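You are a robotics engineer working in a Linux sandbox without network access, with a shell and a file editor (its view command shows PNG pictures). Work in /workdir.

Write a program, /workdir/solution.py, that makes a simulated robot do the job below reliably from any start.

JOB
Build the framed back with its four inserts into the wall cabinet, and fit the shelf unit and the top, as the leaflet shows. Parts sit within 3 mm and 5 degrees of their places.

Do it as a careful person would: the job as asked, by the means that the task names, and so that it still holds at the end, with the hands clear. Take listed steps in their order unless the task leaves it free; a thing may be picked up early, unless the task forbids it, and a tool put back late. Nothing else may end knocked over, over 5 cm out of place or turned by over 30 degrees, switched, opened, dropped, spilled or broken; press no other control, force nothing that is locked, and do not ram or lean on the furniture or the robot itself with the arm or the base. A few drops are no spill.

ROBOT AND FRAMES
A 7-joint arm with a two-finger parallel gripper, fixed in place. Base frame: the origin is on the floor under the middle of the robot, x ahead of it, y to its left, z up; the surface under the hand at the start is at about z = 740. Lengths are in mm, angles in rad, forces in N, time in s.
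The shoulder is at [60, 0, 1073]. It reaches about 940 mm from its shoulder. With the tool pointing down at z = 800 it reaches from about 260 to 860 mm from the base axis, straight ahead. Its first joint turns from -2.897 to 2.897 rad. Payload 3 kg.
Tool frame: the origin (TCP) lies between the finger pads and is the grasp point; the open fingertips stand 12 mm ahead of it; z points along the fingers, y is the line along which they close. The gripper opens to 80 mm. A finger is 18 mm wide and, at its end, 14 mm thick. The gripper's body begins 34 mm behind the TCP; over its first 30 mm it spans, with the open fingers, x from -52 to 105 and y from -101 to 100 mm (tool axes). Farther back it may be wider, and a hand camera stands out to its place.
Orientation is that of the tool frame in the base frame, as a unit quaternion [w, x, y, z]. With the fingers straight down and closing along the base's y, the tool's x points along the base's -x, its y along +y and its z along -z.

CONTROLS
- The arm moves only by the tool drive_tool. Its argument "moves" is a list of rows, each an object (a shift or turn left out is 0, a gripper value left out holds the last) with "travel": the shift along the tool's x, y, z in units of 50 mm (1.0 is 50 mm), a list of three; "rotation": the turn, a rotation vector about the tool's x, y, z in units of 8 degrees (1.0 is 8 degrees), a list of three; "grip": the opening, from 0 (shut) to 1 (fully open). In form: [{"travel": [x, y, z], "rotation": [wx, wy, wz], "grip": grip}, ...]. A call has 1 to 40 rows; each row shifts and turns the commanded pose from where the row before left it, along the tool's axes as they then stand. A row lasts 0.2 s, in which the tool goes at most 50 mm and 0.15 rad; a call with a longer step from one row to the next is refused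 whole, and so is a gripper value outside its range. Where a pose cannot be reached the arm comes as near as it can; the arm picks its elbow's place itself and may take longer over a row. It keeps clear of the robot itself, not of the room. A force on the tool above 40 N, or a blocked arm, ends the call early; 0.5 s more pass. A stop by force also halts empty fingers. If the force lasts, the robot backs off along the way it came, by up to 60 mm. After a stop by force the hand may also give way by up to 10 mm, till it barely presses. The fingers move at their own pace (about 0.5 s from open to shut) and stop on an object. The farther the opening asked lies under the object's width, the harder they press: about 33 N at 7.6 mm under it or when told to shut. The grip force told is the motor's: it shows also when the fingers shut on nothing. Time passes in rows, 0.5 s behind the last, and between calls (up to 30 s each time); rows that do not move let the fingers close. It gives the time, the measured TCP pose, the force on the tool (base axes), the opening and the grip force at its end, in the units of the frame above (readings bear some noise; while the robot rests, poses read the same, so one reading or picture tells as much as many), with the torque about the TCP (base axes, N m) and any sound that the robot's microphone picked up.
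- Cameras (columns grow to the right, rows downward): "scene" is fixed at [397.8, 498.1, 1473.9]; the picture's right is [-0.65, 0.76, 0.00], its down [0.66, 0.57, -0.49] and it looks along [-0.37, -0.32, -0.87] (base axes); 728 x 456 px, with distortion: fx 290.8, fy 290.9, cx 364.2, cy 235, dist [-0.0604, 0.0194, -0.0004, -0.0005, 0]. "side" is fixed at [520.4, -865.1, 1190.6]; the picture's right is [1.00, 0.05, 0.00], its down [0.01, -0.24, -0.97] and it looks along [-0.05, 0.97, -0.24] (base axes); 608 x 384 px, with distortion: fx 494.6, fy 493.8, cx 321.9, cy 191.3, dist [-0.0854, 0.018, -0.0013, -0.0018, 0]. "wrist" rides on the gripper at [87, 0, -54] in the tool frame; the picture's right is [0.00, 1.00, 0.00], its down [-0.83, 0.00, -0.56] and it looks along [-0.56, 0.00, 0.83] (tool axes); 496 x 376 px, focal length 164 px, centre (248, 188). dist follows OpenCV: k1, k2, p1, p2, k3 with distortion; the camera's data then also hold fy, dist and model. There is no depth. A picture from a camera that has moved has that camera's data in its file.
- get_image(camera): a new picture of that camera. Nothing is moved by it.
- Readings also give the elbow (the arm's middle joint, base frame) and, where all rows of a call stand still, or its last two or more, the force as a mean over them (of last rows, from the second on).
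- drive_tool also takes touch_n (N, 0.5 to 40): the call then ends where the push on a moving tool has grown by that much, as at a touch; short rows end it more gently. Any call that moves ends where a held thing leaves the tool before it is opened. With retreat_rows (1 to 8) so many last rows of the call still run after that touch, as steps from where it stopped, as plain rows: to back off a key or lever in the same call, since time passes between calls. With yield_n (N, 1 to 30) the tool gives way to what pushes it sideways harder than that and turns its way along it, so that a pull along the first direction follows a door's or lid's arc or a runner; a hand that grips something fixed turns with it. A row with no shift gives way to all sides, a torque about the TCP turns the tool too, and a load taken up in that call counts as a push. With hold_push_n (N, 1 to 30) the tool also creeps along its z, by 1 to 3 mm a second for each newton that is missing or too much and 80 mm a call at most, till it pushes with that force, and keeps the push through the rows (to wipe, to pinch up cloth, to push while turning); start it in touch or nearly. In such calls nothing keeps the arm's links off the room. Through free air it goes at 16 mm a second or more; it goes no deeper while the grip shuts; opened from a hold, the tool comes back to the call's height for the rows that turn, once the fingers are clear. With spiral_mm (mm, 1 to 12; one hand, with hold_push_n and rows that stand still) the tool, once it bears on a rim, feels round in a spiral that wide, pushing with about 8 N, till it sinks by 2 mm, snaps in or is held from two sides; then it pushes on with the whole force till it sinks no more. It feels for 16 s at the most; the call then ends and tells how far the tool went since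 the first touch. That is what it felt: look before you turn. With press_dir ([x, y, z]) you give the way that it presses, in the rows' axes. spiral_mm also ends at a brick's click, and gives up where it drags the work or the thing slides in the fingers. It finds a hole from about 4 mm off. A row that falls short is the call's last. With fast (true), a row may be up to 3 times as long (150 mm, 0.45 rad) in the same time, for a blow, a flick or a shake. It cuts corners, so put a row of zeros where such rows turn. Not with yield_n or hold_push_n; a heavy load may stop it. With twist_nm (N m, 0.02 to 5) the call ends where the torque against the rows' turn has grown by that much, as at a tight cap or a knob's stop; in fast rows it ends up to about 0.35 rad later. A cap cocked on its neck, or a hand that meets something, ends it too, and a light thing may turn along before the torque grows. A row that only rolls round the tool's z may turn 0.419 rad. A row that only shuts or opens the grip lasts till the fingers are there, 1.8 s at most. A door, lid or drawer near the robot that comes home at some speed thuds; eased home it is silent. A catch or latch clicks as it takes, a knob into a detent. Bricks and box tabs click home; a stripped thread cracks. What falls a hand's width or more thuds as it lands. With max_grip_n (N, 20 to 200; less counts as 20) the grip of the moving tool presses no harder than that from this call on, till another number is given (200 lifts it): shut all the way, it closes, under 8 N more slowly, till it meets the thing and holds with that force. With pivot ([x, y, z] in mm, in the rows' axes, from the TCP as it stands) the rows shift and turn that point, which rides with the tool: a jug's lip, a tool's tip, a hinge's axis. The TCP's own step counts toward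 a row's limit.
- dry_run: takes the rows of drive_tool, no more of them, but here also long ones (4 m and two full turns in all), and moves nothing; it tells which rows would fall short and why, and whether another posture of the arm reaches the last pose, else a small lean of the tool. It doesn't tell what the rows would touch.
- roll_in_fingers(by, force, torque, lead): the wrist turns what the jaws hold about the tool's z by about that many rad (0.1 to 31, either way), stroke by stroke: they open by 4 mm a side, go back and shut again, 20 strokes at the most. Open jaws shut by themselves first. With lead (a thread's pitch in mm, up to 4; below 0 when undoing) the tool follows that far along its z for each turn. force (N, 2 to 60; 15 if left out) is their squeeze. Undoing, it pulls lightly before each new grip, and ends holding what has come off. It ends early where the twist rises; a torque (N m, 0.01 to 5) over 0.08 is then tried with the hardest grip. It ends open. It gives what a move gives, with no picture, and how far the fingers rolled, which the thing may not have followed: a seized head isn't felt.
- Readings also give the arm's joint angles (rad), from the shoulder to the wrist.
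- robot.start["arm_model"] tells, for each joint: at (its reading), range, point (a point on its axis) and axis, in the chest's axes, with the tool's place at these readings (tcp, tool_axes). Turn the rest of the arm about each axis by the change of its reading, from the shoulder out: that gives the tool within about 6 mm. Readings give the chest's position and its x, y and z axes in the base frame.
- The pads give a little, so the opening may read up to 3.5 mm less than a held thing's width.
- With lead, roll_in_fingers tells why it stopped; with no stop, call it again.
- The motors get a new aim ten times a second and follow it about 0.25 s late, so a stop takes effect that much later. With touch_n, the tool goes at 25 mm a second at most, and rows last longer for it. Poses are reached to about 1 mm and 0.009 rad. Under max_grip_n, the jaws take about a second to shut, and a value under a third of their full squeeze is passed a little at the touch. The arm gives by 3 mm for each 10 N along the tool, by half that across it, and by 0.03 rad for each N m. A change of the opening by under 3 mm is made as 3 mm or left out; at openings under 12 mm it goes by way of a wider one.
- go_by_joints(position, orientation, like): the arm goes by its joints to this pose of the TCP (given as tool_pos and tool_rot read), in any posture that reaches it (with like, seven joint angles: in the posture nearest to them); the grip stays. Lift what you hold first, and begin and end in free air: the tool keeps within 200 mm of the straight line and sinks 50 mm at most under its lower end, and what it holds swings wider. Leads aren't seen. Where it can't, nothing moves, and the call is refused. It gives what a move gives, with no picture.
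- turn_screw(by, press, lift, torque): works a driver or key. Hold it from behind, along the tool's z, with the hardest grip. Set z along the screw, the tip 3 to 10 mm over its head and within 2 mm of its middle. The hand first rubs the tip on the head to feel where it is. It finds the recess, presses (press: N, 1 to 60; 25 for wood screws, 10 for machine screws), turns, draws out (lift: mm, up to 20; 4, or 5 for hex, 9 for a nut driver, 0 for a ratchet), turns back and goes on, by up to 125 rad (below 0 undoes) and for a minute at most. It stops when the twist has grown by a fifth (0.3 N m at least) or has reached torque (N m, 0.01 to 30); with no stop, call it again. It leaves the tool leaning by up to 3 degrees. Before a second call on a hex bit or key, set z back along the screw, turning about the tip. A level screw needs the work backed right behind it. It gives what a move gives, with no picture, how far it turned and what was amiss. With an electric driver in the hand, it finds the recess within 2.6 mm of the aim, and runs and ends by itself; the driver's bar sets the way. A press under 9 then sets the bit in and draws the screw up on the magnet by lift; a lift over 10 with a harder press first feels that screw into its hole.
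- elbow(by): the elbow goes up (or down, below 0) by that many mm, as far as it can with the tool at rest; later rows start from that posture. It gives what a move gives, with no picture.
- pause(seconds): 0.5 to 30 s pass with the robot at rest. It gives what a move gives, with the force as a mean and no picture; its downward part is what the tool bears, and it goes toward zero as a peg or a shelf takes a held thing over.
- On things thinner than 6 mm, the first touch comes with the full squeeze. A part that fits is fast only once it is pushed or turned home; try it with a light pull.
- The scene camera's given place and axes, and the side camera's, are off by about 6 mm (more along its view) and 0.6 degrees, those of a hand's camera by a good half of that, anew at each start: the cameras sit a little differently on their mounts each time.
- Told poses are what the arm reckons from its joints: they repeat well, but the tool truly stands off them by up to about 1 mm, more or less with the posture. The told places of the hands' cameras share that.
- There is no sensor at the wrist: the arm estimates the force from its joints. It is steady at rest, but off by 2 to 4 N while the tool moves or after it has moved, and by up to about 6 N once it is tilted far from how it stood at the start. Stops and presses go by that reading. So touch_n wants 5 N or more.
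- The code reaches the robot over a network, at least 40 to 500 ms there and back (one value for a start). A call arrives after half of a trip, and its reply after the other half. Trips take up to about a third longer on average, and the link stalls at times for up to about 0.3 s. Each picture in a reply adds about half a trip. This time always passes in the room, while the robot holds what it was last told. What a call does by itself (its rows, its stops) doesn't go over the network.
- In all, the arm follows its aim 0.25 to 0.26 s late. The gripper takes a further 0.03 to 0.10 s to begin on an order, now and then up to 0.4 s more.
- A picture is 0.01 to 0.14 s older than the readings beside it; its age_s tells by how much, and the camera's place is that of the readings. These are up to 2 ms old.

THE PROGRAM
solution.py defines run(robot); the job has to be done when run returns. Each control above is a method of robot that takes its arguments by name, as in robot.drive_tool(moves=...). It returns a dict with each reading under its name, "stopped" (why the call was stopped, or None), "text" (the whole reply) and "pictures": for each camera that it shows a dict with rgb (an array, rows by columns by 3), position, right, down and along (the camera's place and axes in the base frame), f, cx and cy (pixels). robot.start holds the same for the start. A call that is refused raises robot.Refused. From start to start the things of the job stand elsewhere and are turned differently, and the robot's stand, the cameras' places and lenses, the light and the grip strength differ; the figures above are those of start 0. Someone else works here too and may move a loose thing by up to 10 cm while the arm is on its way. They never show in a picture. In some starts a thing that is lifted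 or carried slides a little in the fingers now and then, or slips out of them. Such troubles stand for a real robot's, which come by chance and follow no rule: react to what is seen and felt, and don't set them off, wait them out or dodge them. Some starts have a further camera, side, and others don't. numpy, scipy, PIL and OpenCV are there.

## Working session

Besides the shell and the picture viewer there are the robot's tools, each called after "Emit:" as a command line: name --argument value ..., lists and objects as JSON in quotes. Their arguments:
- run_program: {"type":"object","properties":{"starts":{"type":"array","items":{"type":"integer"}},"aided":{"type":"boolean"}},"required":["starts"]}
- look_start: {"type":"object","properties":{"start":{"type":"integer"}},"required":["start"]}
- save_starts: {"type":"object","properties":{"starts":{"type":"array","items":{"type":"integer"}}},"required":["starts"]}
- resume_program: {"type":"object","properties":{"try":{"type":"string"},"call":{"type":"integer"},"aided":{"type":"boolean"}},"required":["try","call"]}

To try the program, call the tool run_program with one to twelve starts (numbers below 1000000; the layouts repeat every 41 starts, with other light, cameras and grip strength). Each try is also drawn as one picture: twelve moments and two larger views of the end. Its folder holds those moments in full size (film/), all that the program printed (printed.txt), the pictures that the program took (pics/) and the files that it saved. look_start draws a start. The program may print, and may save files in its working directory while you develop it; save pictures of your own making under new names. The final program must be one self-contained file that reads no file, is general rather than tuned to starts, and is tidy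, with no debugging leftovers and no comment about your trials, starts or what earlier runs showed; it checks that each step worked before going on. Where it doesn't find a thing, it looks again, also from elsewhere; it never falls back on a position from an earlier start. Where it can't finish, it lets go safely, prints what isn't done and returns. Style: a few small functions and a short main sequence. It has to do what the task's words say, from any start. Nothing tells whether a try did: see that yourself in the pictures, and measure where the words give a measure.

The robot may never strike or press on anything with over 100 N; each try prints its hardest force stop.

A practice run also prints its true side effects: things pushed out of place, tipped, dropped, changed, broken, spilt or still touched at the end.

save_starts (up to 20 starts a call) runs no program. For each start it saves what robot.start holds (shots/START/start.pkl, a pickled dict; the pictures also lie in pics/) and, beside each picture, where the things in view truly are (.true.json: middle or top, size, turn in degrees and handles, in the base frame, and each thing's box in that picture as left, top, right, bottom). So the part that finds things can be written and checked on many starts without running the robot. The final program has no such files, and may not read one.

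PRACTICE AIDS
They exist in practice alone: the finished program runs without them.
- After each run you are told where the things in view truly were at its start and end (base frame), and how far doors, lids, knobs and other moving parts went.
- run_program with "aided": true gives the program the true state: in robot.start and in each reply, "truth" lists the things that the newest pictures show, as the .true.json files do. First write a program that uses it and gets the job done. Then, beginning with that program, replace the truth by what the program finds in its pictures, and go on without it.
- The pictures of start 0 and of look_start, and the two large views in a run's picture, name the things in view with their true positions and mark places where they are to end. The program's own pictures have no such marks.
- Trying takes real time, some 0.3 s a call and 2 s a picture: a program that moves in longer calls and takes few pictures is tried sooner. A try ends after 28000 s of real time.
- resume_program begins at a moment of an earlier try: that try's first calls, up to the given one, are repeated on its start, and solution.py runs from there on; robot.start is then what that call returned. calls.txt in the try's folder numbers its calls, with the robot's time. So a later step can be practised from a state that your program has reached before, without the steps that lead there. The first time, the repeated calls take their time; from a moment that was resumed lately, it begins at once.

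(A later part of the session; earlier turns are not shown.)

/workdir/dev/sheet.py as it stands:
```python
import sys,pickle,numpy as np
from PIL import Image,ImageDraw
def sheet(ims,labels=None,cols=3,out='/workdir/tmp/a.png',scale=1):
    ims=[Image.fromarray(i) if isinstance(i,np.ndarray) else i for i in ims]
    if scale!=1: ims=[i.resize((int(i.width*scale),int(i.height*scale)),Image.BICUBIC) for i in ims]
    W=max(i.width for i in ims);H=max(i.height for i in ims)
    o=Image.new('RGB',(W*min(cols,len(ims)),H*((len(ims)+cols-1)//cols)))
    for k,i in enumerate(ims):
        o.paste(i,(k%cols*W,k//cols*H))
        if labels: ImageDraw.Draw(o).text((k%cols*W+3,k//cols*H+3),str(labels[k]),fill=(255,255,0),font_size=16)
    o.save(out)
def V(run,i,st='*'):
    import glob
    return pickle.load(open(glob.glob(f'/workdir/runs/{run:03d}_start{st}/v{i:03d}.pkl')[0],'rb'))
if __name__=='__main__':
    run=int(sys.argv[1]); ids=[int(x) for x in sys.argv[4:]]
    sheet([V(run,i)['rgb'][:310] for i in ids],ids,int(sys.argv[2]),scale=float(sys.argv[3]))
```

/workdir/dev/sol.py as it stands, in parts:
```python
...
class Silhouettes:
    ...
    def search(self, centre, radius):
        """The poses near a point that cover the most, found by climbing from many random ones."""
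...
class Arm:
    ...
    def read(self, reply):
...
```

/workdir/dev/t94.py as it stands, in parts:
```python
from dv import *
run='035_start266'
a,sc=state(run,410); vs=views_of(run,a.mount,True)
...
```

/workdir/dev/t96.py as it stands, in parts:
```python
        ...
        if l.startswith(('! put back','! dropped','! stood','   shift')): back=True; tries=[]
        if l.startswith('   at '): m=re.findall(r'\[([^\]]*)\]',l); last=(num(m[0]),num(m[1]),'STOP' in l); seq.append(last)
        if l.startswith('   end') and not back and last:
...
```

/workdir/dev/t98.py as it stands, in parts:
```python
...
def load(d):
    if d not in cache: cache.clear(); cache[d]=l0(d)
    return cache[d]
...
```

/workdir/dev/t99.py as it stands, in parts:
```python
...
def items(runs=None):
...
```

```bash
cd /workdir/dev; tail -8 /tmp/bash_jobs.1000/9b01c091fe4f/stdout; cat > t100.py <<'E'
from dv import *
slips,out=pickle.load(open('/workdir/tmp/slip_tables.pkl','rb'))
still=(abs(slips)<=(0.5,0.3)).all(1); pen=abs(slips)@(0.003,0.008)
print(len(out))
for o in out:
    top,bot=o['top'].astype(float),o['bottom'].astype(float)
    m=top+bot/2-pen; b=m.argmax(); g=top[b]-top[still].max(); G=m[b]-m[still].max()
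    t1,b1=o['top1'].astype(float),o['bottom1'].astype(float); m1=t1+b1/2-pen; c=m1.argmax()
    if G>0.05: print(o['run'][3:],o['step'],o['k'],o['name'],'dz %.0f'%o['dz'],slips[b],'%.2f %.2f  g %.2f G %.2f'%(top[b],bot[b],g,G),'| single',slips[c],'%.2f %.2f'%(t1[c]-t1[still].max(),m1[c]-m1[still].max()),o['grasp'][[0,2,4]].round())
E
python3 t100.py
```

```text
851
_start205 4 2 insert dz -22 [0.5 1. ] 0.54 0.67  g 0.00 G 0.06 | single [0.25 0.6 ] 0.00 0.04 [-30. -58.   0.]
_start205 5 3 insert dz -74 [1.75 1.6 ] 0.68 0.59  g 0.00 G 0.16 | single [2.  1.8] -0.00 0.24 [ -0. -58.  -0.]
_start205 5 5 insert dz -60 [ 3.75 -6.2 ] 0.56 0.25  g 0.31 G 0.25 | single [ 4. -6.] 0.35 0.29 [ -0. -58.   0.]
_start205 10 2 insert dz -23 [0.5 0.4] 0.67 0.46  g -0.00 G 0.10 | single [1.75 1.2 ] 0.00 0.17 [-15. -46.  -0.]
_start206 1 3 stile dz -7 [-0.5 -0.6] 0.45 0.23  g 0.08 G 0.06 | single [ 0.  -0.6] 0.07 0.08 [  12. -143.  -12.]
_start206 4 3 insert dz -74 [0.75 1.2 ] 0.46 0.45  g 0.00 G 0.09 | single [0.75 1.2 ] -0.00 0.22 [-31. -58.  -0.]
_start206 5 3 insert dz -75 [ 1.  -1.4] 0.58 0.50  g -0.01 G 0.10 | single [ 1.  -1.4] -0.02 0.19 [ 15. -58.   0.]
_start206 10 4 insert dz -61 [3.75 3.2 ] 0.47 0.25  g 0.22 G 0.18 | single [4.  1.8] 0.29 0.27 [  0. -46.  -0.]
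_start207 4 0 insert dz -20 [ 0.5 -1.8] 0.67 0.53  g 0.00 G 0.06 | single [ 0.5 -1.8] 0.00 0.04 [ 30. -59. -12.]
_start207 4 1 insert dz -42 [-0.25 -0.6 ] 0.66 0.53  g -0.00 G 0.08 | single [ 0.25 -1.4 ] 0.00 0.16 [ 30. -59. -12.]
_start207 4 2 insert dz -22 [ 0.25 -1.4 ] 0.64 0.50  g 0.00 G 0.13 | single [ 0.25 -1.2 ] 0.00 0.10 [ 30. -59. -12.]
_start207 5 0 insert dz -20 [1. 0.] 0.60 0.69  g 0.10 G 0.13 | single [1. 0.] 0.10 0.11 [ 30. -58.  -0.]
_start207 5 1 insert dz -42 [ 1.25 -0.2 ] 0.49 0.62  g 0.00 G 0.09 | single [ 0.5 -1. ] -0.00 0.10 [ 30. -58.  -0.]
_start207 5 2 insert dz -22 [ 0.5 -0.8] 0.48 0.55  g 0.00 G 0.06 | single [ 0.75 -1.  ] -0.00 0.05 [ 30. -58.  -0.]
_start207 5 3 insert dz -76 [ 2. -3.] 0.50 0.42  g 0.00 G 0.06 | single [ 2. -3.] 0.00 0.22 [ 30. -58.  -0.]
_start207 9 2 insert dz -22 [ 1.25 -0.6 ] 0.77 0.78  g 0.01 G 0.27 | single [ 1.25 -0.6 ] 0.01 0.28 [  0. -46.   0.]
_start207 9 4 insert dz -61 [0.25 7.  ] 0.42 0.25  g 0.17 G 0.12 | single [0.25 7.  ] 0.17 0.12 [  0. -46.   0.]
_start207 10 2 insert dz -22 [ 2.  -1.8] 0.58 0.54  g 0.01 G 0.14 | single [ 2.25 -2.  ] 0.02 0.24 [  1. -46.  -0.]
_start207 10 3 insert dz -7 [ 3.5 -3. ] 0.58 0.44  g 0.03 G 0.09 | single [ 4.  -3.4] 0.03 0.21 [  1. -46.  -0.]
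_start207 10 5 insert dz -5 [-0.75 -0.2 ] 0.59 0.25  g 0.06 G 0.06 | single [ 4.  -3.6] 0.07 0.17 [  1. -46.  -0.]
_start207 10 6 insert dz -59 [4. 7.] 0.45 0.25  g 0.20 G 0.13 | single [1.  5.2] 0.18 0.14 [  1. -46.  -0.]
_start210 4 3 insert dz -74 [ 2.75 -2.8 ] 0.65 0.51  g -0.00 G 0.10 | single [ 1.5 -1.6] -0.00 0.14 [ 14. -46.  -0.]
_start210 10 2 insert dz -22 [ 0.75 -0.8 ] 0.58 0.64  g -0.00 G 0.19 | single [ 0.5 -0.8] -0.02 0.22 [ -0. -46.   0.]
_start211 1 3 stile dz -6 [-0.5 -1. ] 0.67 0.25  g 0.14 G 0.12 | single [-0.5 -1. ] 0.14 0.13 [  12. -143.  -12.]
_start211 2 0 stile dz -20 [ 0.  -0.8] 0.64 0.40  g -0.00 G 0.06 | single [ 0.  -0.8] -0.00 0.01 [  12. -143.  -12.]
_start211 5 3 insert dz -74 [ 2.5 -3. ] 0.61 0.51  g 0.01 G 0.11 | single [ 3.  -3.4] -0.00 0.20 [ 15. -46.  -0.]
_start211 9 3 insert dz -8 [-1.  -0.4] 0.35 0.25  g 0.13 G 0.13 | single [-1.5  0. ] 0.10 0.10 [ 16. -46.   0.]
_start211 9 4 insert dz -0 [-1.  -0.2] 0.30 0.25  g 0.06 G 0.05 | single [ 0.25 -0.8 ] 0.01 0.01 [ 16. -46.   0.]
_start213 5 3 insert dz -75 [1.25 3.  ] 0.47 0.47  g -0.01 G 0.07 | single [1.5 3.2] -0.00 0.22 [-30. -58.  -0.]
_start213 9 2 insert dz -22 [ 3.5 -7. ] 0.25 0.54  g 0.00 G 0.08 | single [ 4.  -5.8] 0.00 0.23 [-15. -46.  -1.]
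_start213 10 2 insert dz -22 [2.75 2.4 ] 0.53 0.48  g -0.00 G 0.09 | single [2.75 2.4 ] 0.00 0.20 [  0. -46.  -0.]
_start213 10 4 insert dz -60 [ 4.  -3.6] 0.56 0.25  g 0.31 G 0.28 | single [ 4.  -3.6] 0.32 0.28 [  0. -46.  -1.]
_start215 5 2 insert dz -20 [3.75 6.6 ] 0.45 0.45  g 0.27 G 0.11 | single [0. 0.] -0.00 0.00 [ 15. -46.   2.]
_start215 5 6 insert dz -60 [4.  6.4] 0.47 0.25  g 0.22 G 0.16 | single [3.75 6.8 ] 0.26 0.20 [ 15. -46.   2.]
_start215 9 2 insert dz -22 [ 1. -1.] 0.70 0.61  g -0.01 G 0.06 | single [ 1. -1.] -0.01 0.09 [  0. -46.  -0.]
_start215 10 3 insert dz -8 [1.5 5.4] 0.53 0.25  g 0.22 G 0.18 | single [0. 0.] 0.00 0.00 [ -1. -45.   2.]
_start215 10 4 insert dz 0 [2.75 5.8 ] 0.48 0.20  g 0.28 G 0.20 | single [ 3.5 -2.2] -0.03 0.08 [ -1. -45.   3.]
_start215 10 5 insert dz 2 [ 3.5 -2.4] 0.46 0.47  g -0.03 G 0.06 | single [ 2.5 -2. ] -0.01 0.10 [ -1. -45.   3.]
_start215 10 7 insert dz -60 [2.5 6.2] 0.43 0.25  g 0.18 G 0.12 | single [2.5 6.2] 0.18 0.12 [ -1. -45.   3.]
_start217 4 3 insert dz -76 [3.25 0.  ] 0.40 0.25  g 0.09 G 0.08 | single [3.  0.2] 0.14 0.13 [ 15. -47. -12.]
_start217 4 4 insert dz -11 [ 3.25 -0.2 ] 0.54 0.25  g 0.16 G 0.15 | single [ 3.25 -0.2 ] 0.08 0.07 [ 15. -47. -12.]
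_start217 5 3 insert dz -75 [ 2.  -2.4] 0.59 0.56  g 0.00 G 0.14 | single [ 2.25 -2.6 ] 0.00 0.23 [ 15. -46.  -0.]
_start217 9 2 insert dz -22 [ 3.25 -2.2 ] 0.61 0.56  g -0.01 G 0.12 | single [ 3.25 -2.2 ] 0.00 0.17 [ -0. -46.  -0.]
_start217 9 4 insert dz -59 [3. 2.] 0.34 0.25  g 0.18 G 0.16 | single [2.5 2.6] 0.33 0.31 [ -0. -46.  -0.]
_start217 10 2 insert dz -22 [ 2.75 -2.  ] 0.57 0.57  g -0.02 G 0.12 | single [ 3.25 -2.2 ] -0.01 0.21 [ -1. -45.  -0.]
_start220 4 1 insert dz -42 [ 0.5 -1. ] 0.67 0.54  g 0.00 G 0.05 | single [ 0.5 -1. ] 0.00 0.11 [ 15. -46. -12.]
_start220 5 3 insert dz -74 [ 1.25 -3.  ] 0.41 0.48  g -0.00 G 0.09 | single [ 1.25 -3.  ] -0.00 0.18 [ 30. -58.   0.]
_start220 9 2 insert dz -22 [ 0.5 -0.6] 0.71 0.58  g -0.00 G 0.16 | single [ 0.5 -0.6] -0.00 0.26 [  0. -47.   0.]
_start220 9 4 insert dz -60 [4.  2.4] 0.48 0.25  g 0.23 G 0.21 | single [4.  2.2] 0.24 0.21 [  0. -47.   0.]
_start220 10 4 insert dz -60 [4.  1.8] 0.55 0.25  g 0.30 G 0.28 | single [3.75 2.  ] 0.31 0.29 [  0. -46.  -0.]
_start221 3 2 muntin dz -26 [-0.75 -2.8 ] 0.45 0.28  g 0.07 G 0.06 | single [-0.5 -2. ] 0.06 0.04 [ -1. -59.  -1.]
_start221 8 2 muntin dz -26 [-2.25 -5.8 ] 0.48 0.29  g 0.08 G 0.06 | single [-2.25 -5.8 ] 0.07 0.08 [  0. -54.  -0.]
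_start223 1 2 stile dz -19 [-0.5  0.6] 0.46 0.35  g -0.01 G 0.05 | single [-0.25  0.6 ] -0.01 0.02 [  12. -142.  -12.]
_start223 1 3 stile dz -7 [-0.25 -0.6 ] 0.48 0.27  g 0.07 G 0.07 | single [-0.25 -0.6 ] 0.08 0.07 [  12. -142.  -12.]
_start223 2 3 stile dz -6 [-0.25 -0.4 ] 0.55 0.20  g 0.10 G 0.09 | single [-0.5 -1.2] 0.09 0.07 [  12. -143.  -12.]
_start223 4 1 insert dz -42 [ 0.75 -1.2 ] 0.48 0.53  g 0.00 G 0.07 | single [ 0.5 -0.8] -0.00 0.05 [ 15. -46. -12.]
_start223 5 3 insert dz -76 [ 2.25 -2.2 ] 0.38 0.50  g -0.01 G 0.09 | single [ 2.25 -2.2 ] -0.01 0.22 [  0. -58. -12.]
_start223 5 5 insert dz -59 [3. 7.] 0.40 0.25  g 0.15 G 0.08 | single [3.75 6.4 ] 0.16 0.10 [  0. -58. -12.]
_start223 9 2 insert dz -23 [ 1. -1.] 0.61 0.54  g 0.01 G 0.14 | single [ 2.5 -2. ] 0.00 0.17 [  0. -46.  -0.]
_start223 9 3 insert dz -11 [ 2.5 -2. ] 0.65 0.45  g 0.00 G 0.08 | single [ 4.  -3.2] -0.03 0.09 [  0. -46.  -0.]
_start223 10 2 insert dz -22 [ 2.5 -2.4] 0.72 0.58  g 0.01 G 0.15 | single [ 2.5 -2.4] 0.01 0.22 [  0. -45.   0.]
_start224 2 3 stile dz -7 [ 0.5 -2.8] 0.51 0.22  g 0.09 G 0.06 | single [ 0.5 -2.8] 0.11 0.06 [  12. -143.  -12.]
_start224 4 2 insert dz -18 [ 0.5 -0.8] 0.66 0.60  g 0.00 G 0.08 | single [ 0.75 -1.8 ] 0.02 0.13 [ 15. -46. -12.]
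_start224 4 3 insert dz -4 [ 0.75 -1.8 ] 0.69 0.55  g 0.03 G 0.15 | single [ 0.75 -1.8 ] 0.03 0.12 [ 15. -46. -12.]
_start224 9 0 insert dz -19 [ 0.75 -1.  ] 0.69 0.79  g 0.00 G 0.07 | single [ 0.75 -1.  ] 0.00 0.07 [ 15. -46. -12.]
_start224 9 1 insert dz -40 [ 0.75 -1.  ] 0.69 0.73  g -0.00 G 0.14 | single [ 0.75 -1.  ] -0.00 0.10 [ 15. -46. -12.]
_start250 2 3 stile dz -6 [ 0.  -0.6] 0.68 0.27  g 0.14 G 0.14 | single [ 0.  -0.6] 0.14 0.16 [  11. -143.  -12.]
_start250 5 1 insert dz -42 [-0.75 -0.2 ] 0.38 0.48  g 0.04 G 0.05 | single [-0.75 -0.2 ] 0.07 0.07 [ 15. -46.  -0.]
_start250 5 2 insert dz -22 [-1.  0.] 0.47 0.53  g 0.07 G 0.08 | single [-0.5 -0.4] 0.01 0.01 [ 15. -46.  -0.]
_start250 9 2 insert dz -22 [0.75 0.6 ] 0.56 0.45  g -0.00 G 0.09 | single [0.75 0.6 ] -0.01 0.26 [ -1. -47.  -0.]
_start250 9 4 insert dz -60 [ 4.  -5.8] 0.48 0.25  g 0.23 G 0.17 | single [ 3.75 -2.4 ] 0.23 0.20 [ -1. -47.  -1.]
_start250 10 2 insert dz -22 [ 1.75 -1.2 ] 0.34 0.46  g -0.01 G 0.08 | single [ 2.25 -1.6 ] 0.00 0.17 [ -1. -46.   0.]
_start257 2 1 stile dz -187 [0.25 1.  ] 0.56 0.38  g 0.03 G 0.07 | single [0.5 0. ] -0.00 0.00 [  12. -143.  -12.]
_start257 4 3 insert dz -75 [2.5 2.4] 0.58 0.51  g -0.00 G 0.10 | single [1.75 1.6 ] 0.00 0.22 [-15. -46.  -0.]
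_start257 5 3 insert dz -75 [ 0.25 -1.4 ] 0.72 0.51  g -0.01 G 0.12 | single [ 0.25 -1.4 ] -0.00 0.27 [ 31. -57.  12.]
_start257 9 0 insert dz -20 [0.75 0.8 ] 0.63 0.75  g 0.00 G 0.05 | single [0.75 0.8 ] 0.00 0.04 [-15. -46.   0.]
_start257 10 2 insert dz -22 [2.25 3.  ] 0.49 0.45  g 0.01 G 0.08 | single [2.75 3.2 ] 0.00 0.14 [-16. -46.  -0.]
_start259 4 3 insert dz -75 [ 3.  -4.8] 0.43 0.48  g -0.00 G 0.06 | single [ 2. -3.] -0.01 0.17 [ 30. -58.  -0.]
_start259 5 3 insert dz -75 [ 2.25 -2.4 ] 0.44 0.50  g -0.00 G 0.09 | single [ 2.25 -2.4 ] -0.00 0.22 [ 15. -46.   0.]
_start259 9 4 insert dz -60 [4.  3.4] 0.54 0.25  g 0.29 G 0.25 | single [4.  3.4] 0.29 0.25 [  0. -46.  -0.]
_start266 2 3 stile dz -6 [-0.25 -0.8 ] 0.52 0.27  g 0.12 G 0.11 | single [-0.25 -0.8 ] 0.11 0.11 [  12. -142.  -12.]
_start266 5 3 insert dz -75 [ 2.25 -2.4 ] 0.40 0.41  g -0.00 G 0.05 | single [ 2.25 -2.2 ] 0.00 0.16 [ 15. -47.   0.]
_start266 8 0 muntin dz -20 [1. 0.] 0.52 0.48  g 0.10 G 0.12 | single [1. 0.] 0.08 0.11 [ -0. -54.   0.]
_start266 8 1 muntin dz -102 [ 1.  -0.2] 0.49 0.42  g 0.12 G 0.13 | single [ 1.  -0.2] 0.10 0.13 [ -0. -54.   0.]
_start266 8 2 muntin dz -27 [ 1.  -0.4] 0.48 0.28  g 0.09 G 0.10 | single [ 1.  -0.2] 0.08 0.09 [ -0. -54.   0.]
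_start266 9 0 insert dz -19 [4.  4.2] 0.45 0.45  g 0.17 G 0.08 | single [ 0.25 -0.8 ] -0.01 0.02 [ 15. -46.  -0.]
_start266 9 3 insert dz -8 [1.  0.2] 0.32 0.25  g 0.16 G 0.15 | single [0. 0.] 0.00 0.00 [ 15. -47.   1.]
_start266 9 4 insert dz 0 [-4.  0.] 0.31 0.25  g 0.08 G 0.07 | single [-1.  0.] 0.09 0.09 [ 15. -47.   1.]
_start266 9 5 insert dz -1 [ 3.5 -4.6] 0.36 0.44  g 0.02 G 0.07 | single [ 3.25 -4.4 ] 0.03 0.09 [ 15. -47.   1.]
_start266 9 6 insert dz -2 [3.25 7.  ] 0.34 0.25  g 0.17 G 0.11 | single [-6.  0.] 0.18 0.16 [ 15. -47.   1.]
_start266 9 7 insert dz -2 [-4.5 -0.6] 0.33 0.25  g 0.16 G 0.14 | single [-7.75 -0.4 ] 0.31 0.28 [ 15. -47.   1.]
_start266 9 8 insert dz -19 [ 1.5 -0.2] 0.29 0.25  g 0.07 G 0.07 | single [3.5 2.2] 0.15 0.12 [ 15. -47.   1.]
_start266 9 9 insert dz 1 [4. 4.] 0.35 0.25  g 0.17 G 0.13 | single [4. 2.] 0.15 0.13 [ 15. -47.   1.]
_start266 9 10 insert dz 1 [4.  2.4] 0.27 0.25  g 0.10 G 0.07 | single [ 3.25 -4.2 ] 0.14 0.10 [ 15. -47.   1.]
_start266 9 13 insert dz 7 [4.  1.2] 0.30 0.25  g 0.12 G 0.10 | single [3.5 0. ] 0.10 0.09 [ 15. -47.   1.]
_start266 9 15 insert dz -6 [-3.   3.4] 0.70 0.74  g 0.00 G 0.13 | single [-2.75  3.2 ] 0.00 0.20 [ 15. -66.   3.]
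_start266 9 18 insert dz -29 [1.25 4.8 ] 0.41 0.35  g 0.06 G 0.09 | single [3.  4.4] 0.16 0.18 [ 14. -58.  -1.]
_start266 9 19 insert dz -22 [3.  0.4] 0.48 0.25  g 0.21 G 0.20 | single [ 3.25 -1.6 ] 0.25 0.33 [ 14. -58.  -1.]
_start266 9 20 insert dz -11 [4.  1.4] 0.49 0.25  g 0.13 G 0.11 | single [3.75 1.6 ] 0.21 0.19 [ 14. -58.  -1.]
_start266 9 21 insert dz -25 [4.  2.8] 0.40 0.25  g 0.17 G 0.14 | single [3.75 3.  ] 0.29 0.25 [ 14. -58.  -1.]
_start266 9 22 insert dz 1 [3.75 3.  ] 0.62 0.25  g 0.43 G 0.39 | single [3.75 3.  ] 0.44 0.41 [ 14. -58.  -1.]
_start266 9 23 insert dz -0 [3.75 3.  ] 0.58 0.25  g 0.40 G 0.37 | single [4.  2.8] 0.33 0.30 [ 14. -58.  -1.]
_start266 9 24 insert dz -0 [4.  2.8] 0.54 0.25  g 0.34 G 0.31 | single [4. 3.] 0.32 0.29 [ 14. -58.  -1.]
_start266 9 25 insert dz 0 [4. 3.] 0.56 0.25  g 0.33 G 0.30 | single [3.5 3.4] 0.31 0.27 [ 14. -58.  -1.]
_start266 9 26 insert dz -2 [4.  2.8] 0.44 0.25  g 0.15 G 0.12 | single [4.  2.8] 0.30 0.26 [ 14. -58.  -1.]
_start266 9 27 insert dz 1 [4.  2.8] 0.53 0.25  g 0.37 G 0.34 | single [3.75 3.2 ] 0.42 0.38 [ 14. -58.  -1.]
_start266 9 28 insert dz 2 [4.  2.8] 0.50 0.25  g 0.34 G 0.30 | single [4.  2.8] 0.27 0.23 [ 14. -58.  -1.]
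_start266 9 30 insert dz -3 [-1.75  3.4 ] 0.69 0.84  g -0.00 G 0.17 | single [-1.75  4.  ] -0.00 0.19 [ 15. -80.  -3.]
_start267 3 0 muntin dz -19 [1.  0.6] 0.57 0.56  g 0.04 G 0.12 | single [1.  0.6] 0.04 0.13 [  0. -61.  -0.]
_start267 3 1 muntin dz -188 [1.  0.6] 0.48 0.51  g 0.06 G 0.15 | single [1.  0.4] 0.07 0.12 [  0. -61.  -0.]
_start267 4 3 insert dz -74 [ 0.25 -1.  ] 0.58 0.49  g 0.00 G 0.11 | single [ 1.  -1.8] -0.00 0.20 [ 30. -57.  12.]
_start267 5 3 insert dz -75 [1.5 2.2] 0.59 0.51  g -0.00 G 0.11 | single [1.  1.6] 0.00 0.23 [-15. -58.   0.]
_start267 9 2 insert dz -22 [2.25 2.6 ] 0.59 0.53  g -0.00 G 0.11 | single [2.5 2.8] 0.00 0.19 [-15. -46.  -0.]
_start267 10 2 insert dz -22 [ 1.5 -1.6] 0.55 0.55  g -0.01 G 0.12 | single [ 1.  -1.2] -0.01 0.22 [ -0. -46.   0.]
_start267 10 4 insert dz -61 [3.75 1.6 ] 0.48 0.25  g 0.23 G 0.20 | single [4. 2.] 0.31 0.28 [ -0. -46.   0.]
_start268 1 3 stile dz -6 [-0.5 -2.8] 0.49 0.29  g 0.10 G 0.06 | single [-0.5 -3. ] 0.13 0.08 [  12. -143.  -12.]
_start268 2 3 stile dz -7 [-0.25 -0.6 ] 0.49 0.23  g 0.12 G 0.08 | single [ 0.  -0.4] 0.12 0.11 [  12. -143.  -12.]
_start268 5 3 insert dz -75 [ 1.75 -3.2 ] 0.49 0.57  g 0.00 G 0.13 | single [ 2.  -3.4] 0.00 0.22 [ 30. -46.  -0.]
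_start268 9 2 insert dz -22 [ 1.25 -0.6 ] 0.73 0.69  g -0.02 G 0.20 | single [ 1.25 -0.6 ] -0.01 0.20 [ -0. -46.  -0.]
_start268 10 2 insert dz -21 [ 2.25 -1.6 ] 0.51 0.45  g 0.00 G 0.09 | single [ 2.25 -1.6 ] -0.01 0.20 [ -1. -47.   0.]
_start268 10 4 insert dz -60 [1.25 6.2 ] 0.50 0.25  g 0.25 G 0.20 | single [3.25 4.8 ] 0.29 0.24 [ -1. -47.   0.]
_start269 1 3 stile dz -7 [ 0. -1.] 0.51 0.24  g 0.10 G 0.10 | single [-0.5 -1. ] 0.11 0.07 [  11. -143.  -12.]
_start269 2 2 stile dz -20 [ 0.  -0.6] 0.44 0.46  g 0.00 G 0.05 | single [ 0.  -0.6] -0.00 0.04 [  12. -143.  -12.]
_start269 9 0 insert dz -20 [0.5 1.8] 0.57 0.68  g 0.06 G 0.20 | single [0.5 1.8] 0.06 0.22 [-15. -46.   0.]
_start269 9 1 insert dz -39 [0.25 1.4 ] 0.54 0.69  g 0.04 G 0.11 | single [0.  1.2] 0.05 0.07 [-15. -46.   0.]
_start269 9 2 insert dz -22 [-1.  0.] 0.55 0.25  g 0.05 G 0.05 | single [4. 6.] 0.04 0.16 [-15. -46.   0.]
_start269 10 2 insert dz -22 [ 0.  -0.4] 0.63 0.75  g 0.00 G 0.09 | single [ 0.  -0.4] 0.00 0.08 [  0. -46.   0.]
_start269 10 4 insert dz -60 [4.  2.6] 0.53 0.25  g 0.28 G 0.25 | single [4.  2.6] 0.28 0.25 [  0. -46.   0.]
_start271 5 3 insert dz -75 [ 3.25 -4.  ] 0.65 0.51  g 0.02 G 0.11 | single [ 1.  -2.4] 0.00 0.27 [ 30. -59.  -0.]
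_start271 10 4 insert dz -60 [4.  2.4] 0.37 0.25  g 0.12 G 0.09 | single [4.  2.2] 0.29 0.26 [ 15. -46.  12.]
_start276 10 2 insert dz -22 [ 1.  -0.8] 0.60 0.44  g 0.00 G 0.09 | single [ 1.  -0.8] -0.00 0.21 [ -1. -66.   0.]
_start276 10 3 insert dz -9 [ 3. -3.] 0.65 0.46  g 0.00 G 0.07 | single [ 3.5 -3.4] -0.00 0.18 [ -1. -66.   0.]
_start276 10 4 insert dz -0 [ 3.5 -3.6] 0.65 0.67  g -0.00 G 0.17 | single [ 3.5 -3.6] -0.00 0.17 [ -1. -66.   0.]
_start276 10 5 insert dz -2 [ 2.25 -2.4 ] 0.65 0.66  g -0.00 G 0.18 | single [ 3.25 -3.4 ] -0.00 0.23 [ -1. -66.   0.]
_start278 2 2 stile dz -18 [-2.75  1.6 ] 0.52 0.32  g 0.25 G 0.26 | single [-3.   1.8] 0.27 0.32 [  12. -156.    0.]
_start278 2 3 stile dz -0 [-2.75  3.2 ] 0.54 0.29  g 0.33 G 0.35 | single [-2.5  4. ] 0.31 0.43 [  12. -156.    0.]
_start278 2 4 stile dz -0 [-2.25  3.8 ] 0.54 0.36  g 0.31 G 0.39 | single [-2.   3.4] 0.33 0.40 [  12. -156.    0.]
_start278 2 5 stile dz -0 [-2.   3.6] 0.54 0.37  g 0.31 G 0.39 | single [-1.75  3.6 ] 0.31 0.42 [  12. -156.    0.]
_start278 2 6 stile dz -0 [-1.5  3.2] 0.45 0.30  g 0.19 G 0.25 | single [-1.   2.8] 0.13 0.20 [  12. -156.    0.]
_start278 2 7 stile dz -0 [-1.   2.8] 0.51 0.31  g 0.17 G 0.24 | single [-1.  3.] 0.18 0.26 [  12. -156.    0.]
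_start278 2 8 stile dz -0 [-0.75  2.8 ] 0.51 0.27  g 0.11 G 0.14 | single [-0.25  3.  ] 0.12 0.17 [  12. -156.    0.]
_start278 2 9 stile dz -0 [-0.25  2.6 ] 0.56 0.28  g 0.10 G 0.15 | single [-0.25  2.6 ] 0.10 0.16 [  12. -156.    0.]
_start278 2 10 stile dz 0 [-0.25  2.6 ] 0.56 0.28  g 0.10 G 0.14 | single [-0.5  1.8] 0.10 0.16 [  12. -156.    0.]
_start278 2 11 stile dz -20 [-0.25  2.8 ] 0.57 0.41  g 0.07 G 0.14 | single [-0.75  1.2 ] 0.03 0.17 [  12. -156.    0.]
_start278 2 12 stile dz -25 [-0.75  1.2 ] 0.49 0.55  g 0.03 G 0.14 | single [-0.25  2.8 ] 0.10 0.20 [  12. -156.    0.]
_start278 2 13 stile dz -15 [0.  3.4] 0.45 0.39  g 0.08 G 0.15 | single [0.  3.4] 0.08 0.23 [  12. -156.    0.]
_start278 2 14 stile dz -0 [0.5 5.2] 0.48 0.50  g 0.09 G 0.19 | single [0.5 5.2] 0.13 0.27 [  12. -156.    0.]
_start278 2 15 stile dz 0 [0.75 5.  ] 0.51 0.48  g 0.14 G 0.26 | single [1.  6.2] 0.13 0.31 [  12. -156.    0.]
_start278 2 16 stile dz -0 [1.5 6.4] 0.50 0.61  g 0.15 G 0.32 | single [1.5 6.2] 0.12 0.34 [  12. -156.    0.]
_start278 2 17 stile dz -0 [1.5 6.4] 0.46 0.65  g 0.12 G 0.31 | single [1.75 6.8 ] 0.12 0.34 [  12. -156.    0.]
_start278 2 18 stile dz -0 [1.5 6.2] 0.48 0.47  g 0.13 G 0.24 | single [1.25 6.2 ] 0.16 0.21 [  12. -156.    0.]
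_start278 2 19 stile dz -0 [1.5 7. ] 0.38 0.29  g 0.10 G 0.10 | single [-1.75 -0.2 ] 0.10 0.10 [  12. -156.    0.]
_start278 2 20 stile dz -0 [-2.  0.] 0.36 0.17  g 0.09 G 0.10 | single [-1.5  0.8] 0.11 0.14 [  12. -156.    0.]
_start281 4 3 insert dz -76 [ 1.25 -1.  ] 0.52 0.50  g 0.00 G 0.11 | single [ 2.  -1.8] -0.00 0.20 [ 30. -59.  12.]
_start281 10 2 insert dz -22 [0.5 0.4] 0.61 0.65  g 0.00 G 0.20 | single [0.5 0.4] -0.00 0.23 [  0. -47.  -0.]
```

```bash
cd /workdir/dev && cat t96.py; cat > t101.py <<'E'
from dv import *
import re
slips,out=pickle.load(open('/workdir/tmp/slip_tables.pkl','rb'))
still=(abs(slips)<=(0.5,0.3)).all(1); near=(abs(slips)<=(0.5,7)).all(1)
rows=[]
logs={}
for o in out:
    if o['name']!='insert' or o['k']<2 or (o['run']=='035_start266' and o['step']==9 and o['k']>7): continue
    L=logs.setdefault(o['run'],open(f"/workdir/runs/{o['run']}/log.txt").read().split('\n'))
    i=L.index(f"  #{o['n']} picture"); a=next(l for l in L[i::-1] if l.startswith('   at')); d=next(l for l in L[i::-1] if ' drive ' in l)
    p,q=[np.array(s.split(),float) for s in re.findall(r'\[([^\]]*)\]',a)]
    F=eval(re.search(r'F=(\[[^\]]*\])',d)[1]); T=eval(re.search(r'T=(\[[^\]]*\])',d)[1])
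    j=next(j for j in range(i,len(L)) if L[j].startswith('   end')); retry='RETRY' in L[j+1]
    t=o['top1'].astype(float)
    if p[2]>0: rows.append((q[2]-p[2],F[2],t[still].max(),t[near].max(),retry,o['run'],o['step'],o['k'],p[2],'STOP' in a))
rows.sort(reverse=True); print(len(rows))
for r in rows[:60]: print('lag %.2f Fz %.1f still %.2f best %.2f'%r[:4],*r[4:])
print(np.percentile([r[2] for r in rows if not r[4]],[1,5,10,25,50]))
print([ (round(r[0],2),round(r[2],2),*r[4:9]) for r in rows[60:] if r[4] or r[2]<0.28])
E
python3 t101.py
```

```text
import glob,re,sys,collections,numpy as np
num=lambda s:[float(x) for x in re.findall(r'-?\d+\.?\d*',s)]
stat=collections.defaultdict(list); lag=collections.defaultdict(list)
for f in sorted(sum((glob.glob(f'/workdir/runs/{r}_*/log.txt') for r in sys.argv[1:]),[])):
    step=None; tries=[]; last=None; back=False; seq=[]
    L=open(f).read().split('\n')
    for i,l in enumerate(L):
        if l.startswith('STEP'): step=l[5:]; back=False
        if l.startswith(('! put back','! dropped','! stood','   shift')): back=True; tries=[]
        if l.startswith('   at '): m=re.findall(r'\[([^\]]*)\]',l); last=(num(m[0]),num(m[1]),'STOP' in l); seq.append(last)
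        if l.startswith('   end') and not back and last:
            left=float(l.split()[-1]); retry='RETRY' in L[i+1]
            tries.append((last[0][1],left,round(last[1][2]-last[0][2],1),round(last[1][1],1)))
            if not retry:
                stat[step,last[0][2]].append((f.split('/')[3][4:],tries)); tries=[]
for k in sorted(stat,key=lambda k:(int((k[0] or '0').split()[0]),-k[1])):
    v=stat[k]; bad=[x for x in v if len(x[1])>1]
    if len(v)>3 or bad: print(k,len(v),'blocked',len(bad),'lag of passes',np.percentile([x[1][-1][2] for x in v],[50,90,100]).round(1))
    for x in bad: print('      ',x)
234
lag 44.68 Fz -2.5 still 0.23 best 0.39 True 035_start266 9 6 13.0 True
lag 42.17 Fz 0.1 still 0.25 best 0.56 True 035_start266 9 7 13.0 True
lag 5.26 Fz 2.1 still 0.58 best 0.58 True 033_start215 10 5 59.0 True
lag 4.72 Fz 1.4 still 0.55 best 0.63 True 033_start207 10 4 59.0 True
lag 4.58 Fz -0.7 still 0.55 best 0.56 True 033_start207 10 3 59.0 True
lag 3.86 Fz 0.8 still 0.62 best 0.62 True 033_start215 10 4 59.0 True
lag 3.84 Fz 7.0 still 0.67 best 0.67 True 033_start220 4 2 145.0 False
lag 3.41 Fz 5.8 still 0.62 best 0.62 True 033_start215 10 3 59.0 False
lag 3.30 Fz -0.4 still 0.69 best 0.71 True 033_start224 4 2 145.0 True
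lag 3.23 Fz 6.1 still 0.25 best 0.35 True 033_start211 9 3 59.0 False
lag 3.09 Fz 4.0 still 0.43 best 0.52 True 035_start266 9 4 59.0 False
lag 2.98 Fz 4.7 still 0.56 best 0.56 True 035_start266 9 3 59.0 False
lag 2.83 Fz 5.9 still 0.35 best 0.37 True 033_start211 9 4 59.0 False
lag 2.80 Fz 6.1 still 0.64 best 0.64 True 033_start215 5 2 145.0 False
lag 2.27 Fz 5.1 still 0.64 best 0.64 False 033_start210 9 3 59.0 False
lag 2.05 Fz 4.2 still 0.66 best 0.66 True 035_start276 10 4 59.0 False
lag 1.94 Fz 4.9 still 0.66 best 0.66 True 035_start276 10 3 59.0 False
lag 1.44 Fz 0.2 still 0.34 best 0.38 False 035_start266 9 5 59.0 False
lag 1.03 Fz 1.6 still 0.67 best 0.67 False 033_start210 4 3 70.0 False
lag 0.97 Fz 1.4 still 0.59 best 0.59 False 035_start267 4 3 70.0 False
lag 0.89 Fz 2.1 still 0.65 best 0.65 False 035_start276 5 2 145.0 False
lag 0.82 Fz 0.6 still 0.49 best 0.49 False 035_start250 10 2 70.0 False
lag 0.78 Fz 3.3 still 0.62 best 0.62 False 035_start269 5 3 70.0 False
lag 0.78 Fz 0.3 still 0.56 best 0.56 False 033_start223 4 4 59.0 False
lag 0.77 Fz 1.1 still 0.69 best 0.69 False 033_start210 4 4 59.0 False
lag 0.74 Fz 2.1 still 0.65 best 0.65 False 035_start276 5 3 70.0 False
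lag 0.71 Fz 0.8 still 0.60 best 0.60 False 035_start267 4 4 59.0 False
lag 0.71 Fz 0.8 still 0.60 best 0.60 False 033_start206 10 3 59.0 False
lag 0.70 Fz 0.3 still 0.71 best 0.72 False 033_start223 10 2 70.0 False
lag 0.69 Fz -0.5 still 0.59 best 0.60 False 033_start211 10 3 59.0 False
lag 0.68 Fz 0.9 still 0.57 best 0.57 False 035_start268 10 2 70.0 False
lag 0.65 Fz 0.6 still 0.52 best 0.52 False 035_start250 10 3 59.0 False
lag 0.62 Fz 0.9 still 0.43 best 0.43 False 033_start220 5 3 70.0 False
lag 0.61 Fz -0.6 still 0.64 best 0.64 False 035_start266 5 2 145.0 False
lag 0.61 Fz -1.0 still 0.74 best 0.75 False 033_start207 9 3 59.0 False
lag 0.60 Fz 2.5 still 0.54 best 0.55 False 035_start269 9 3 59.0 False
lag 0.59 Fz 1.8 still 0.53 best 0.53 False 035_start257 10 3 59.0 False
lag 0.59 Fz -0.6 still 0.42 best 0.44 False 035_start266 4 3 70.0 False
lag 0.58 Fz 0.7 still 0.59 best 0.59 False 035_start281 9 3 59.0 False
lag 0.56 Fz 1.4 still 0.43 best 0.43 False 033_start220 5 4 59.0 False
lag 0.56 Fz 0.6 still 0.66 best 0.66 False 035_start271 5 3 70.0 False
lag 0.54 Fz 1.5 still 0.59 best 0.59 False 033_start206 10 2 70.0 False
lag 0.53 Fz 1.6 still 0.69 best 0.69 False 035_start281 5 2 145.0 False
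lag 0.53 Fz 0.8 still 0.25 best 0.25 False 033_start213 4 2 145.0 False
lag 0.52 Fz 1.1 still 0.58 best 0.58 False 035_start267 10 3 59.0 False
lag 0.52 Fz 0.1 still 0.48 best 0.48 False 033_start206 4 4 59.0 False
lag 0.51 Fz 1.5 still 0.54 best 0.74 False 033_start223 4 2 145.0 False
lag 0.51 Fz -0.8 still 0.65 best 0.66 False 035_start271 5 2 145.0 False
lag 0.48 Fz 0.5 still 0.52 best 0.52 False 035_start259 9 2 70.0 False
lag 0.48 Fz 0.0 still 0.68 best 0.69 False 035_start250 5 4 59.0 False
lag 0.47 Fz 1.2 still 0.67 best 0.67 False 033_start210 5 2 145.0 False
lag 0.46 Fz 0.6 still 0.53 best 0.53 False 033_start213 5 4 59.0 False
lag 0.45 Fz 0.7 still 0.62 best 0.62 False 033_start217 5 4 59.0 False
lag 0.45 Fz 0.4 still 0.55 best 0.55 False 033_start213 10 3 59.0 False
lag 0.45 Fz 0.1 still 0.64 best 0.65 False 033_start205 5 4 59.0 False
lag 0.44 Fz 0.7 still 0.59 best 0.59 False 035_start267 9 3 59.0 False
lag 0.42 Fz 1.3 still 0.63 best 0.63 False 033_start215 10 2 70.0 False
lag 0.42 Fz 1.2 still 0.60 best 0.60 False 035_start267 5 2 145.0 False
lag 0.41 Fz 3.2 still 0.65 best 0.66 False 035_start269 10 2 70.0 False
lag 0.41 Fz 1.7 still 0.64 best 0.64 False 033_start210 4 2 145.0 False
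[0.25 0.35 0.42 0.52 0.59]
[(np.float64(0.3), np.float64(0.25), False, '033_start213', 4, 4, np.float64(59.0)), (np.float64(0.19), np.float64(0.25), False, '033_start213', 4, 3, np.float64(70.0)), (np.float64(0.14), np.float64(0.25), False, '033_start213', 9, 2, np.float64(70.0)), (np.float64(-0.54), np.float64(0.25), False, '033_start213', 9, 3, np.float64(59.0))]
```

```bash
cd /workdir/dev && python3 t96.py 025 026 027 028 033 035 | cut -c1-250; cat > t102.py <<'E'
import glob,re,collections,numpy as np
num=lambda s:[float(x) for x in re.findall(r'-?\d+\.?\d*',s)]
S=collections.defaultdict(list)
for f in sum((glob.glob(f'/workdir/runs/{r}_*/log.txt') for r in ('028','033','035')),[]):
    step=None
    for l in open(f):
        if l.startswith('STEP'): step=l[5:].strip()
        if l.startswith('! put back'): step=None
        if l.startswith('   at ') and step and 'insert' in step:
            m=re.findall(r'\[([^\]]*)\]',l); p,q=num(m[0]),num(m[1])
            if p[2] in (13,90): S[p[2]].append(q[2]-p[2])
for k,v in S.items(): print(k,len(v),np.sort(v)[-8:].round(2),np.median(v))
E
python3 t102.py
```

```text
('0 bottom rail', 15.0) 24 blocked 1 lag of passes [0.  0.5 0.6]
       ('start52', [(0.5, 26.2, 0.6, 0.6), (-0.4, 15.5, 0.6, 0.2)])
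('0 bottom rail', 2.0) 24 blocked 0 lag of passes [0.2 0.6 0.8]
('0 bottom rail', -3.0) 24 blocked 0 lag of passes [2.8 3.7 4.1]
('1 stile', 7.0) 40 blocked 0 lag of passes [-0.2  0.2  0.5]
('1 stile', -3.0) 40 blocked 0 lag of passes [3.  3.5 3.8]
('2 stile', 7.0) 39 blocked 0 lag of passes [-0.1  0.3  1.8]
('2 stile', -3.0) 38 blocked 0 lag of passes [3.  3.4 3.4]
('3 muntin', -3.0) 38 blocked 0 lag of passes [2.8 3.4 4. ]
('4 insert', 145.0) 37 blocked 4 lag of passes [-0.2  0.4  0.6]
       ('start70', [(0.0, 151.6, 3.7, 1.2), (-0.9, 145.2, -0.2, -1.0)])
       ('start72', [(0.0, 150.1, 3.1, 1.3), (-0.9, 145.1, 0.0, -1.0)])
       ('start220', [(0.0, 152.4, 3.8, 1.3), (-0.9, 145.3, 0.1, -0.9)])
       ('start224', [(0.0, 149.0, 3.3, 0.7), (-0.9, 145.1, -0.4, -0.6)])
('4 insert', 70.0) 37 blocked 0 lag of passes [0.  0.6 1.5]
('4 insert', 59.0) 37 blocked 0 lag of passes [0.  0.5 0.8]
('4 insert', -3.0) 37 blocked 0 lag of passes [2.5 3.  3.6]
('5 insert', 145.0) 36 blocked 3 lag of passes [-0.1  0.5  0.9]
       ('start69', [(0.0, 151.4, 2.0, 1.5), (-0.9, 145.1, -0.2, -1.3)])
       ('start52', [(0.0, 148.0, 2.6, -0.9), (-0.9, 147.3, 2.0, -1.2), (0.7, 145.4, 0.3, 1.1)])
       ('start215', [(0.0, 151.0, 2.8, 1.1), (-0.9, 145.1, -0.2, -0.7)])
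('5 insert', 70.0) 36 blocked 0 lag of passes [0.  0.6 0.8]
('5 insert', 59.0) 36 blocked 0 lag of passes [0.  0.6 1.7]
('5 insert', -3.0) 36 blocked 0 lag of passes [2.6 3.1 3.4]
('6 middle rail', 82.0) 5 blocked 0 lag of passes [0.2 1.4 1.6]
('6 middle rail', 74.0) 3 blocked 1 lag of passes [1.3 1.7 1.8]
       ('start74', [(0.3, 82.2, 1.9, 1.0), (-0.6, 83.2, 8.7, -1.0), (-0.1, 82.5, 3.4, 0.0), (-1.2, 83.0, 3.9, -1.5), (-0.1, 82.2, 7.9, -0.5), (-1.4, 76.0, 1.8, -0.9)])
('6 middle rail', 55.0) 29 blocked 0 lag of passes [0.  0.3 0.5]
('6 middle rail', -3.0) 30 blocked 0 lag of passes [3.4 3.8 4.2]
('7 shelf unit', -3.0) 29 blocked 0 lag of passes [3.1 3.4 3.8]
('8 muntin', -3.0) 30 blocked 0 lag of passes [3.  3.6 3.7]
('9 insert', 70.0) 30 blocked 0 lag of passes [-0.1  0.3  0.9]
('9 insert', 59.0) 30 blocked 2 lag of passes [0.1 0.7 2.3]
       ('start211', [(0.0, 62.6, 3.2, -1.1), (-0.9, 61.8, 2.8, -1.4), (0.7, 59.0, -0.6, 0.9)])
       ('start266', [(0.0, 63.7, 3.0, 0.3), (-0.9, 62.2, 3.1, -0.2), (0.7, 60.6, 1.4, 1.6)])
('9 insert', -3.0) 29 blocked 0 lag of passes [2.1 2.4 3. ]
('10 insert', 70.0) 28 blocked 0 lag of passes [0.1 0.6 0.8]
('10 insert', 59.0) 28 blocked 3 lag of passes [0.2 0.6 0.7]
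       ('start207', [(0.0, 63.9, 4.6, 0.3), (-0.9, 64.1, 4.7, -1.0), (0.7, 59.0, -0.5, 1.1)])
       ('start215', [(0.0, 64.9, 3.4, 1.0), (-0.9, 64.4, 3.9, -0.8), (0.7, 65.3, 5.3, 1.2), (-0.4, 59.5, 0.0, -0.1)])
       ('start276', [(0.0, 61.5, 1.9, -0.3), (-0.9, 61.5, 2.0, -1.3), (0.7, 59.0, -0.2, 0.3)])
('10 insert', -3.0) 28 blocked 0 lag of passes [2.1 2.5 3.1]
('11 top rail', 15.0) 29 blocked 1 lag of passes [0.1 0.3 0.6]
       ('start205', [(0.5, 19.6, -0.5, 0.4), (-0.4, 15.7, 0.3, -0.1)])
('11 top rail', 6.0) 29 blocked 2 lag of passes [0.2 1.  1.6]
       ('start221', [(0.0, 8.8, 0.8, 0.6), (-0.9, 6.4, 0.3, -1.0)])
       ('start268', [(0.0, 11.8, 1.2, 0.6), (-0.9, 8.4, 1.5, -1.4), (0.7, 7.6, 0.3, 1.0)])
('11 top rail', -3.0) 29 blocked 0 lag of passes [2.9 3.4 4.3]
('12 top', -3.0) 27 blocked 1 lag of passes [3.3 3.8 4.2]
       ('start68', [(0.0, 9.6, 12.2, 0.4), (-0.9, 9.6, 12.2, -0.5), (0.7, 9.7, 12.3, 0.8), (-0.4, 9.9, 12.2, -0.8), (-0.4, 9.6, 12.3, -0.8), (-1.7, 9.9, 12.1, -3.0), (0.0, 1.6, 4.2, -0.5)])
90.0 63 [0.5  0.52 0.57 0.67 0.69 0.69 0.69 0.87] -0.060000000000002274
13.0 127 [22.1  23.5  24.58 25.38 25.47 33.16 42.17 44.68] 0.08999999999999986
```

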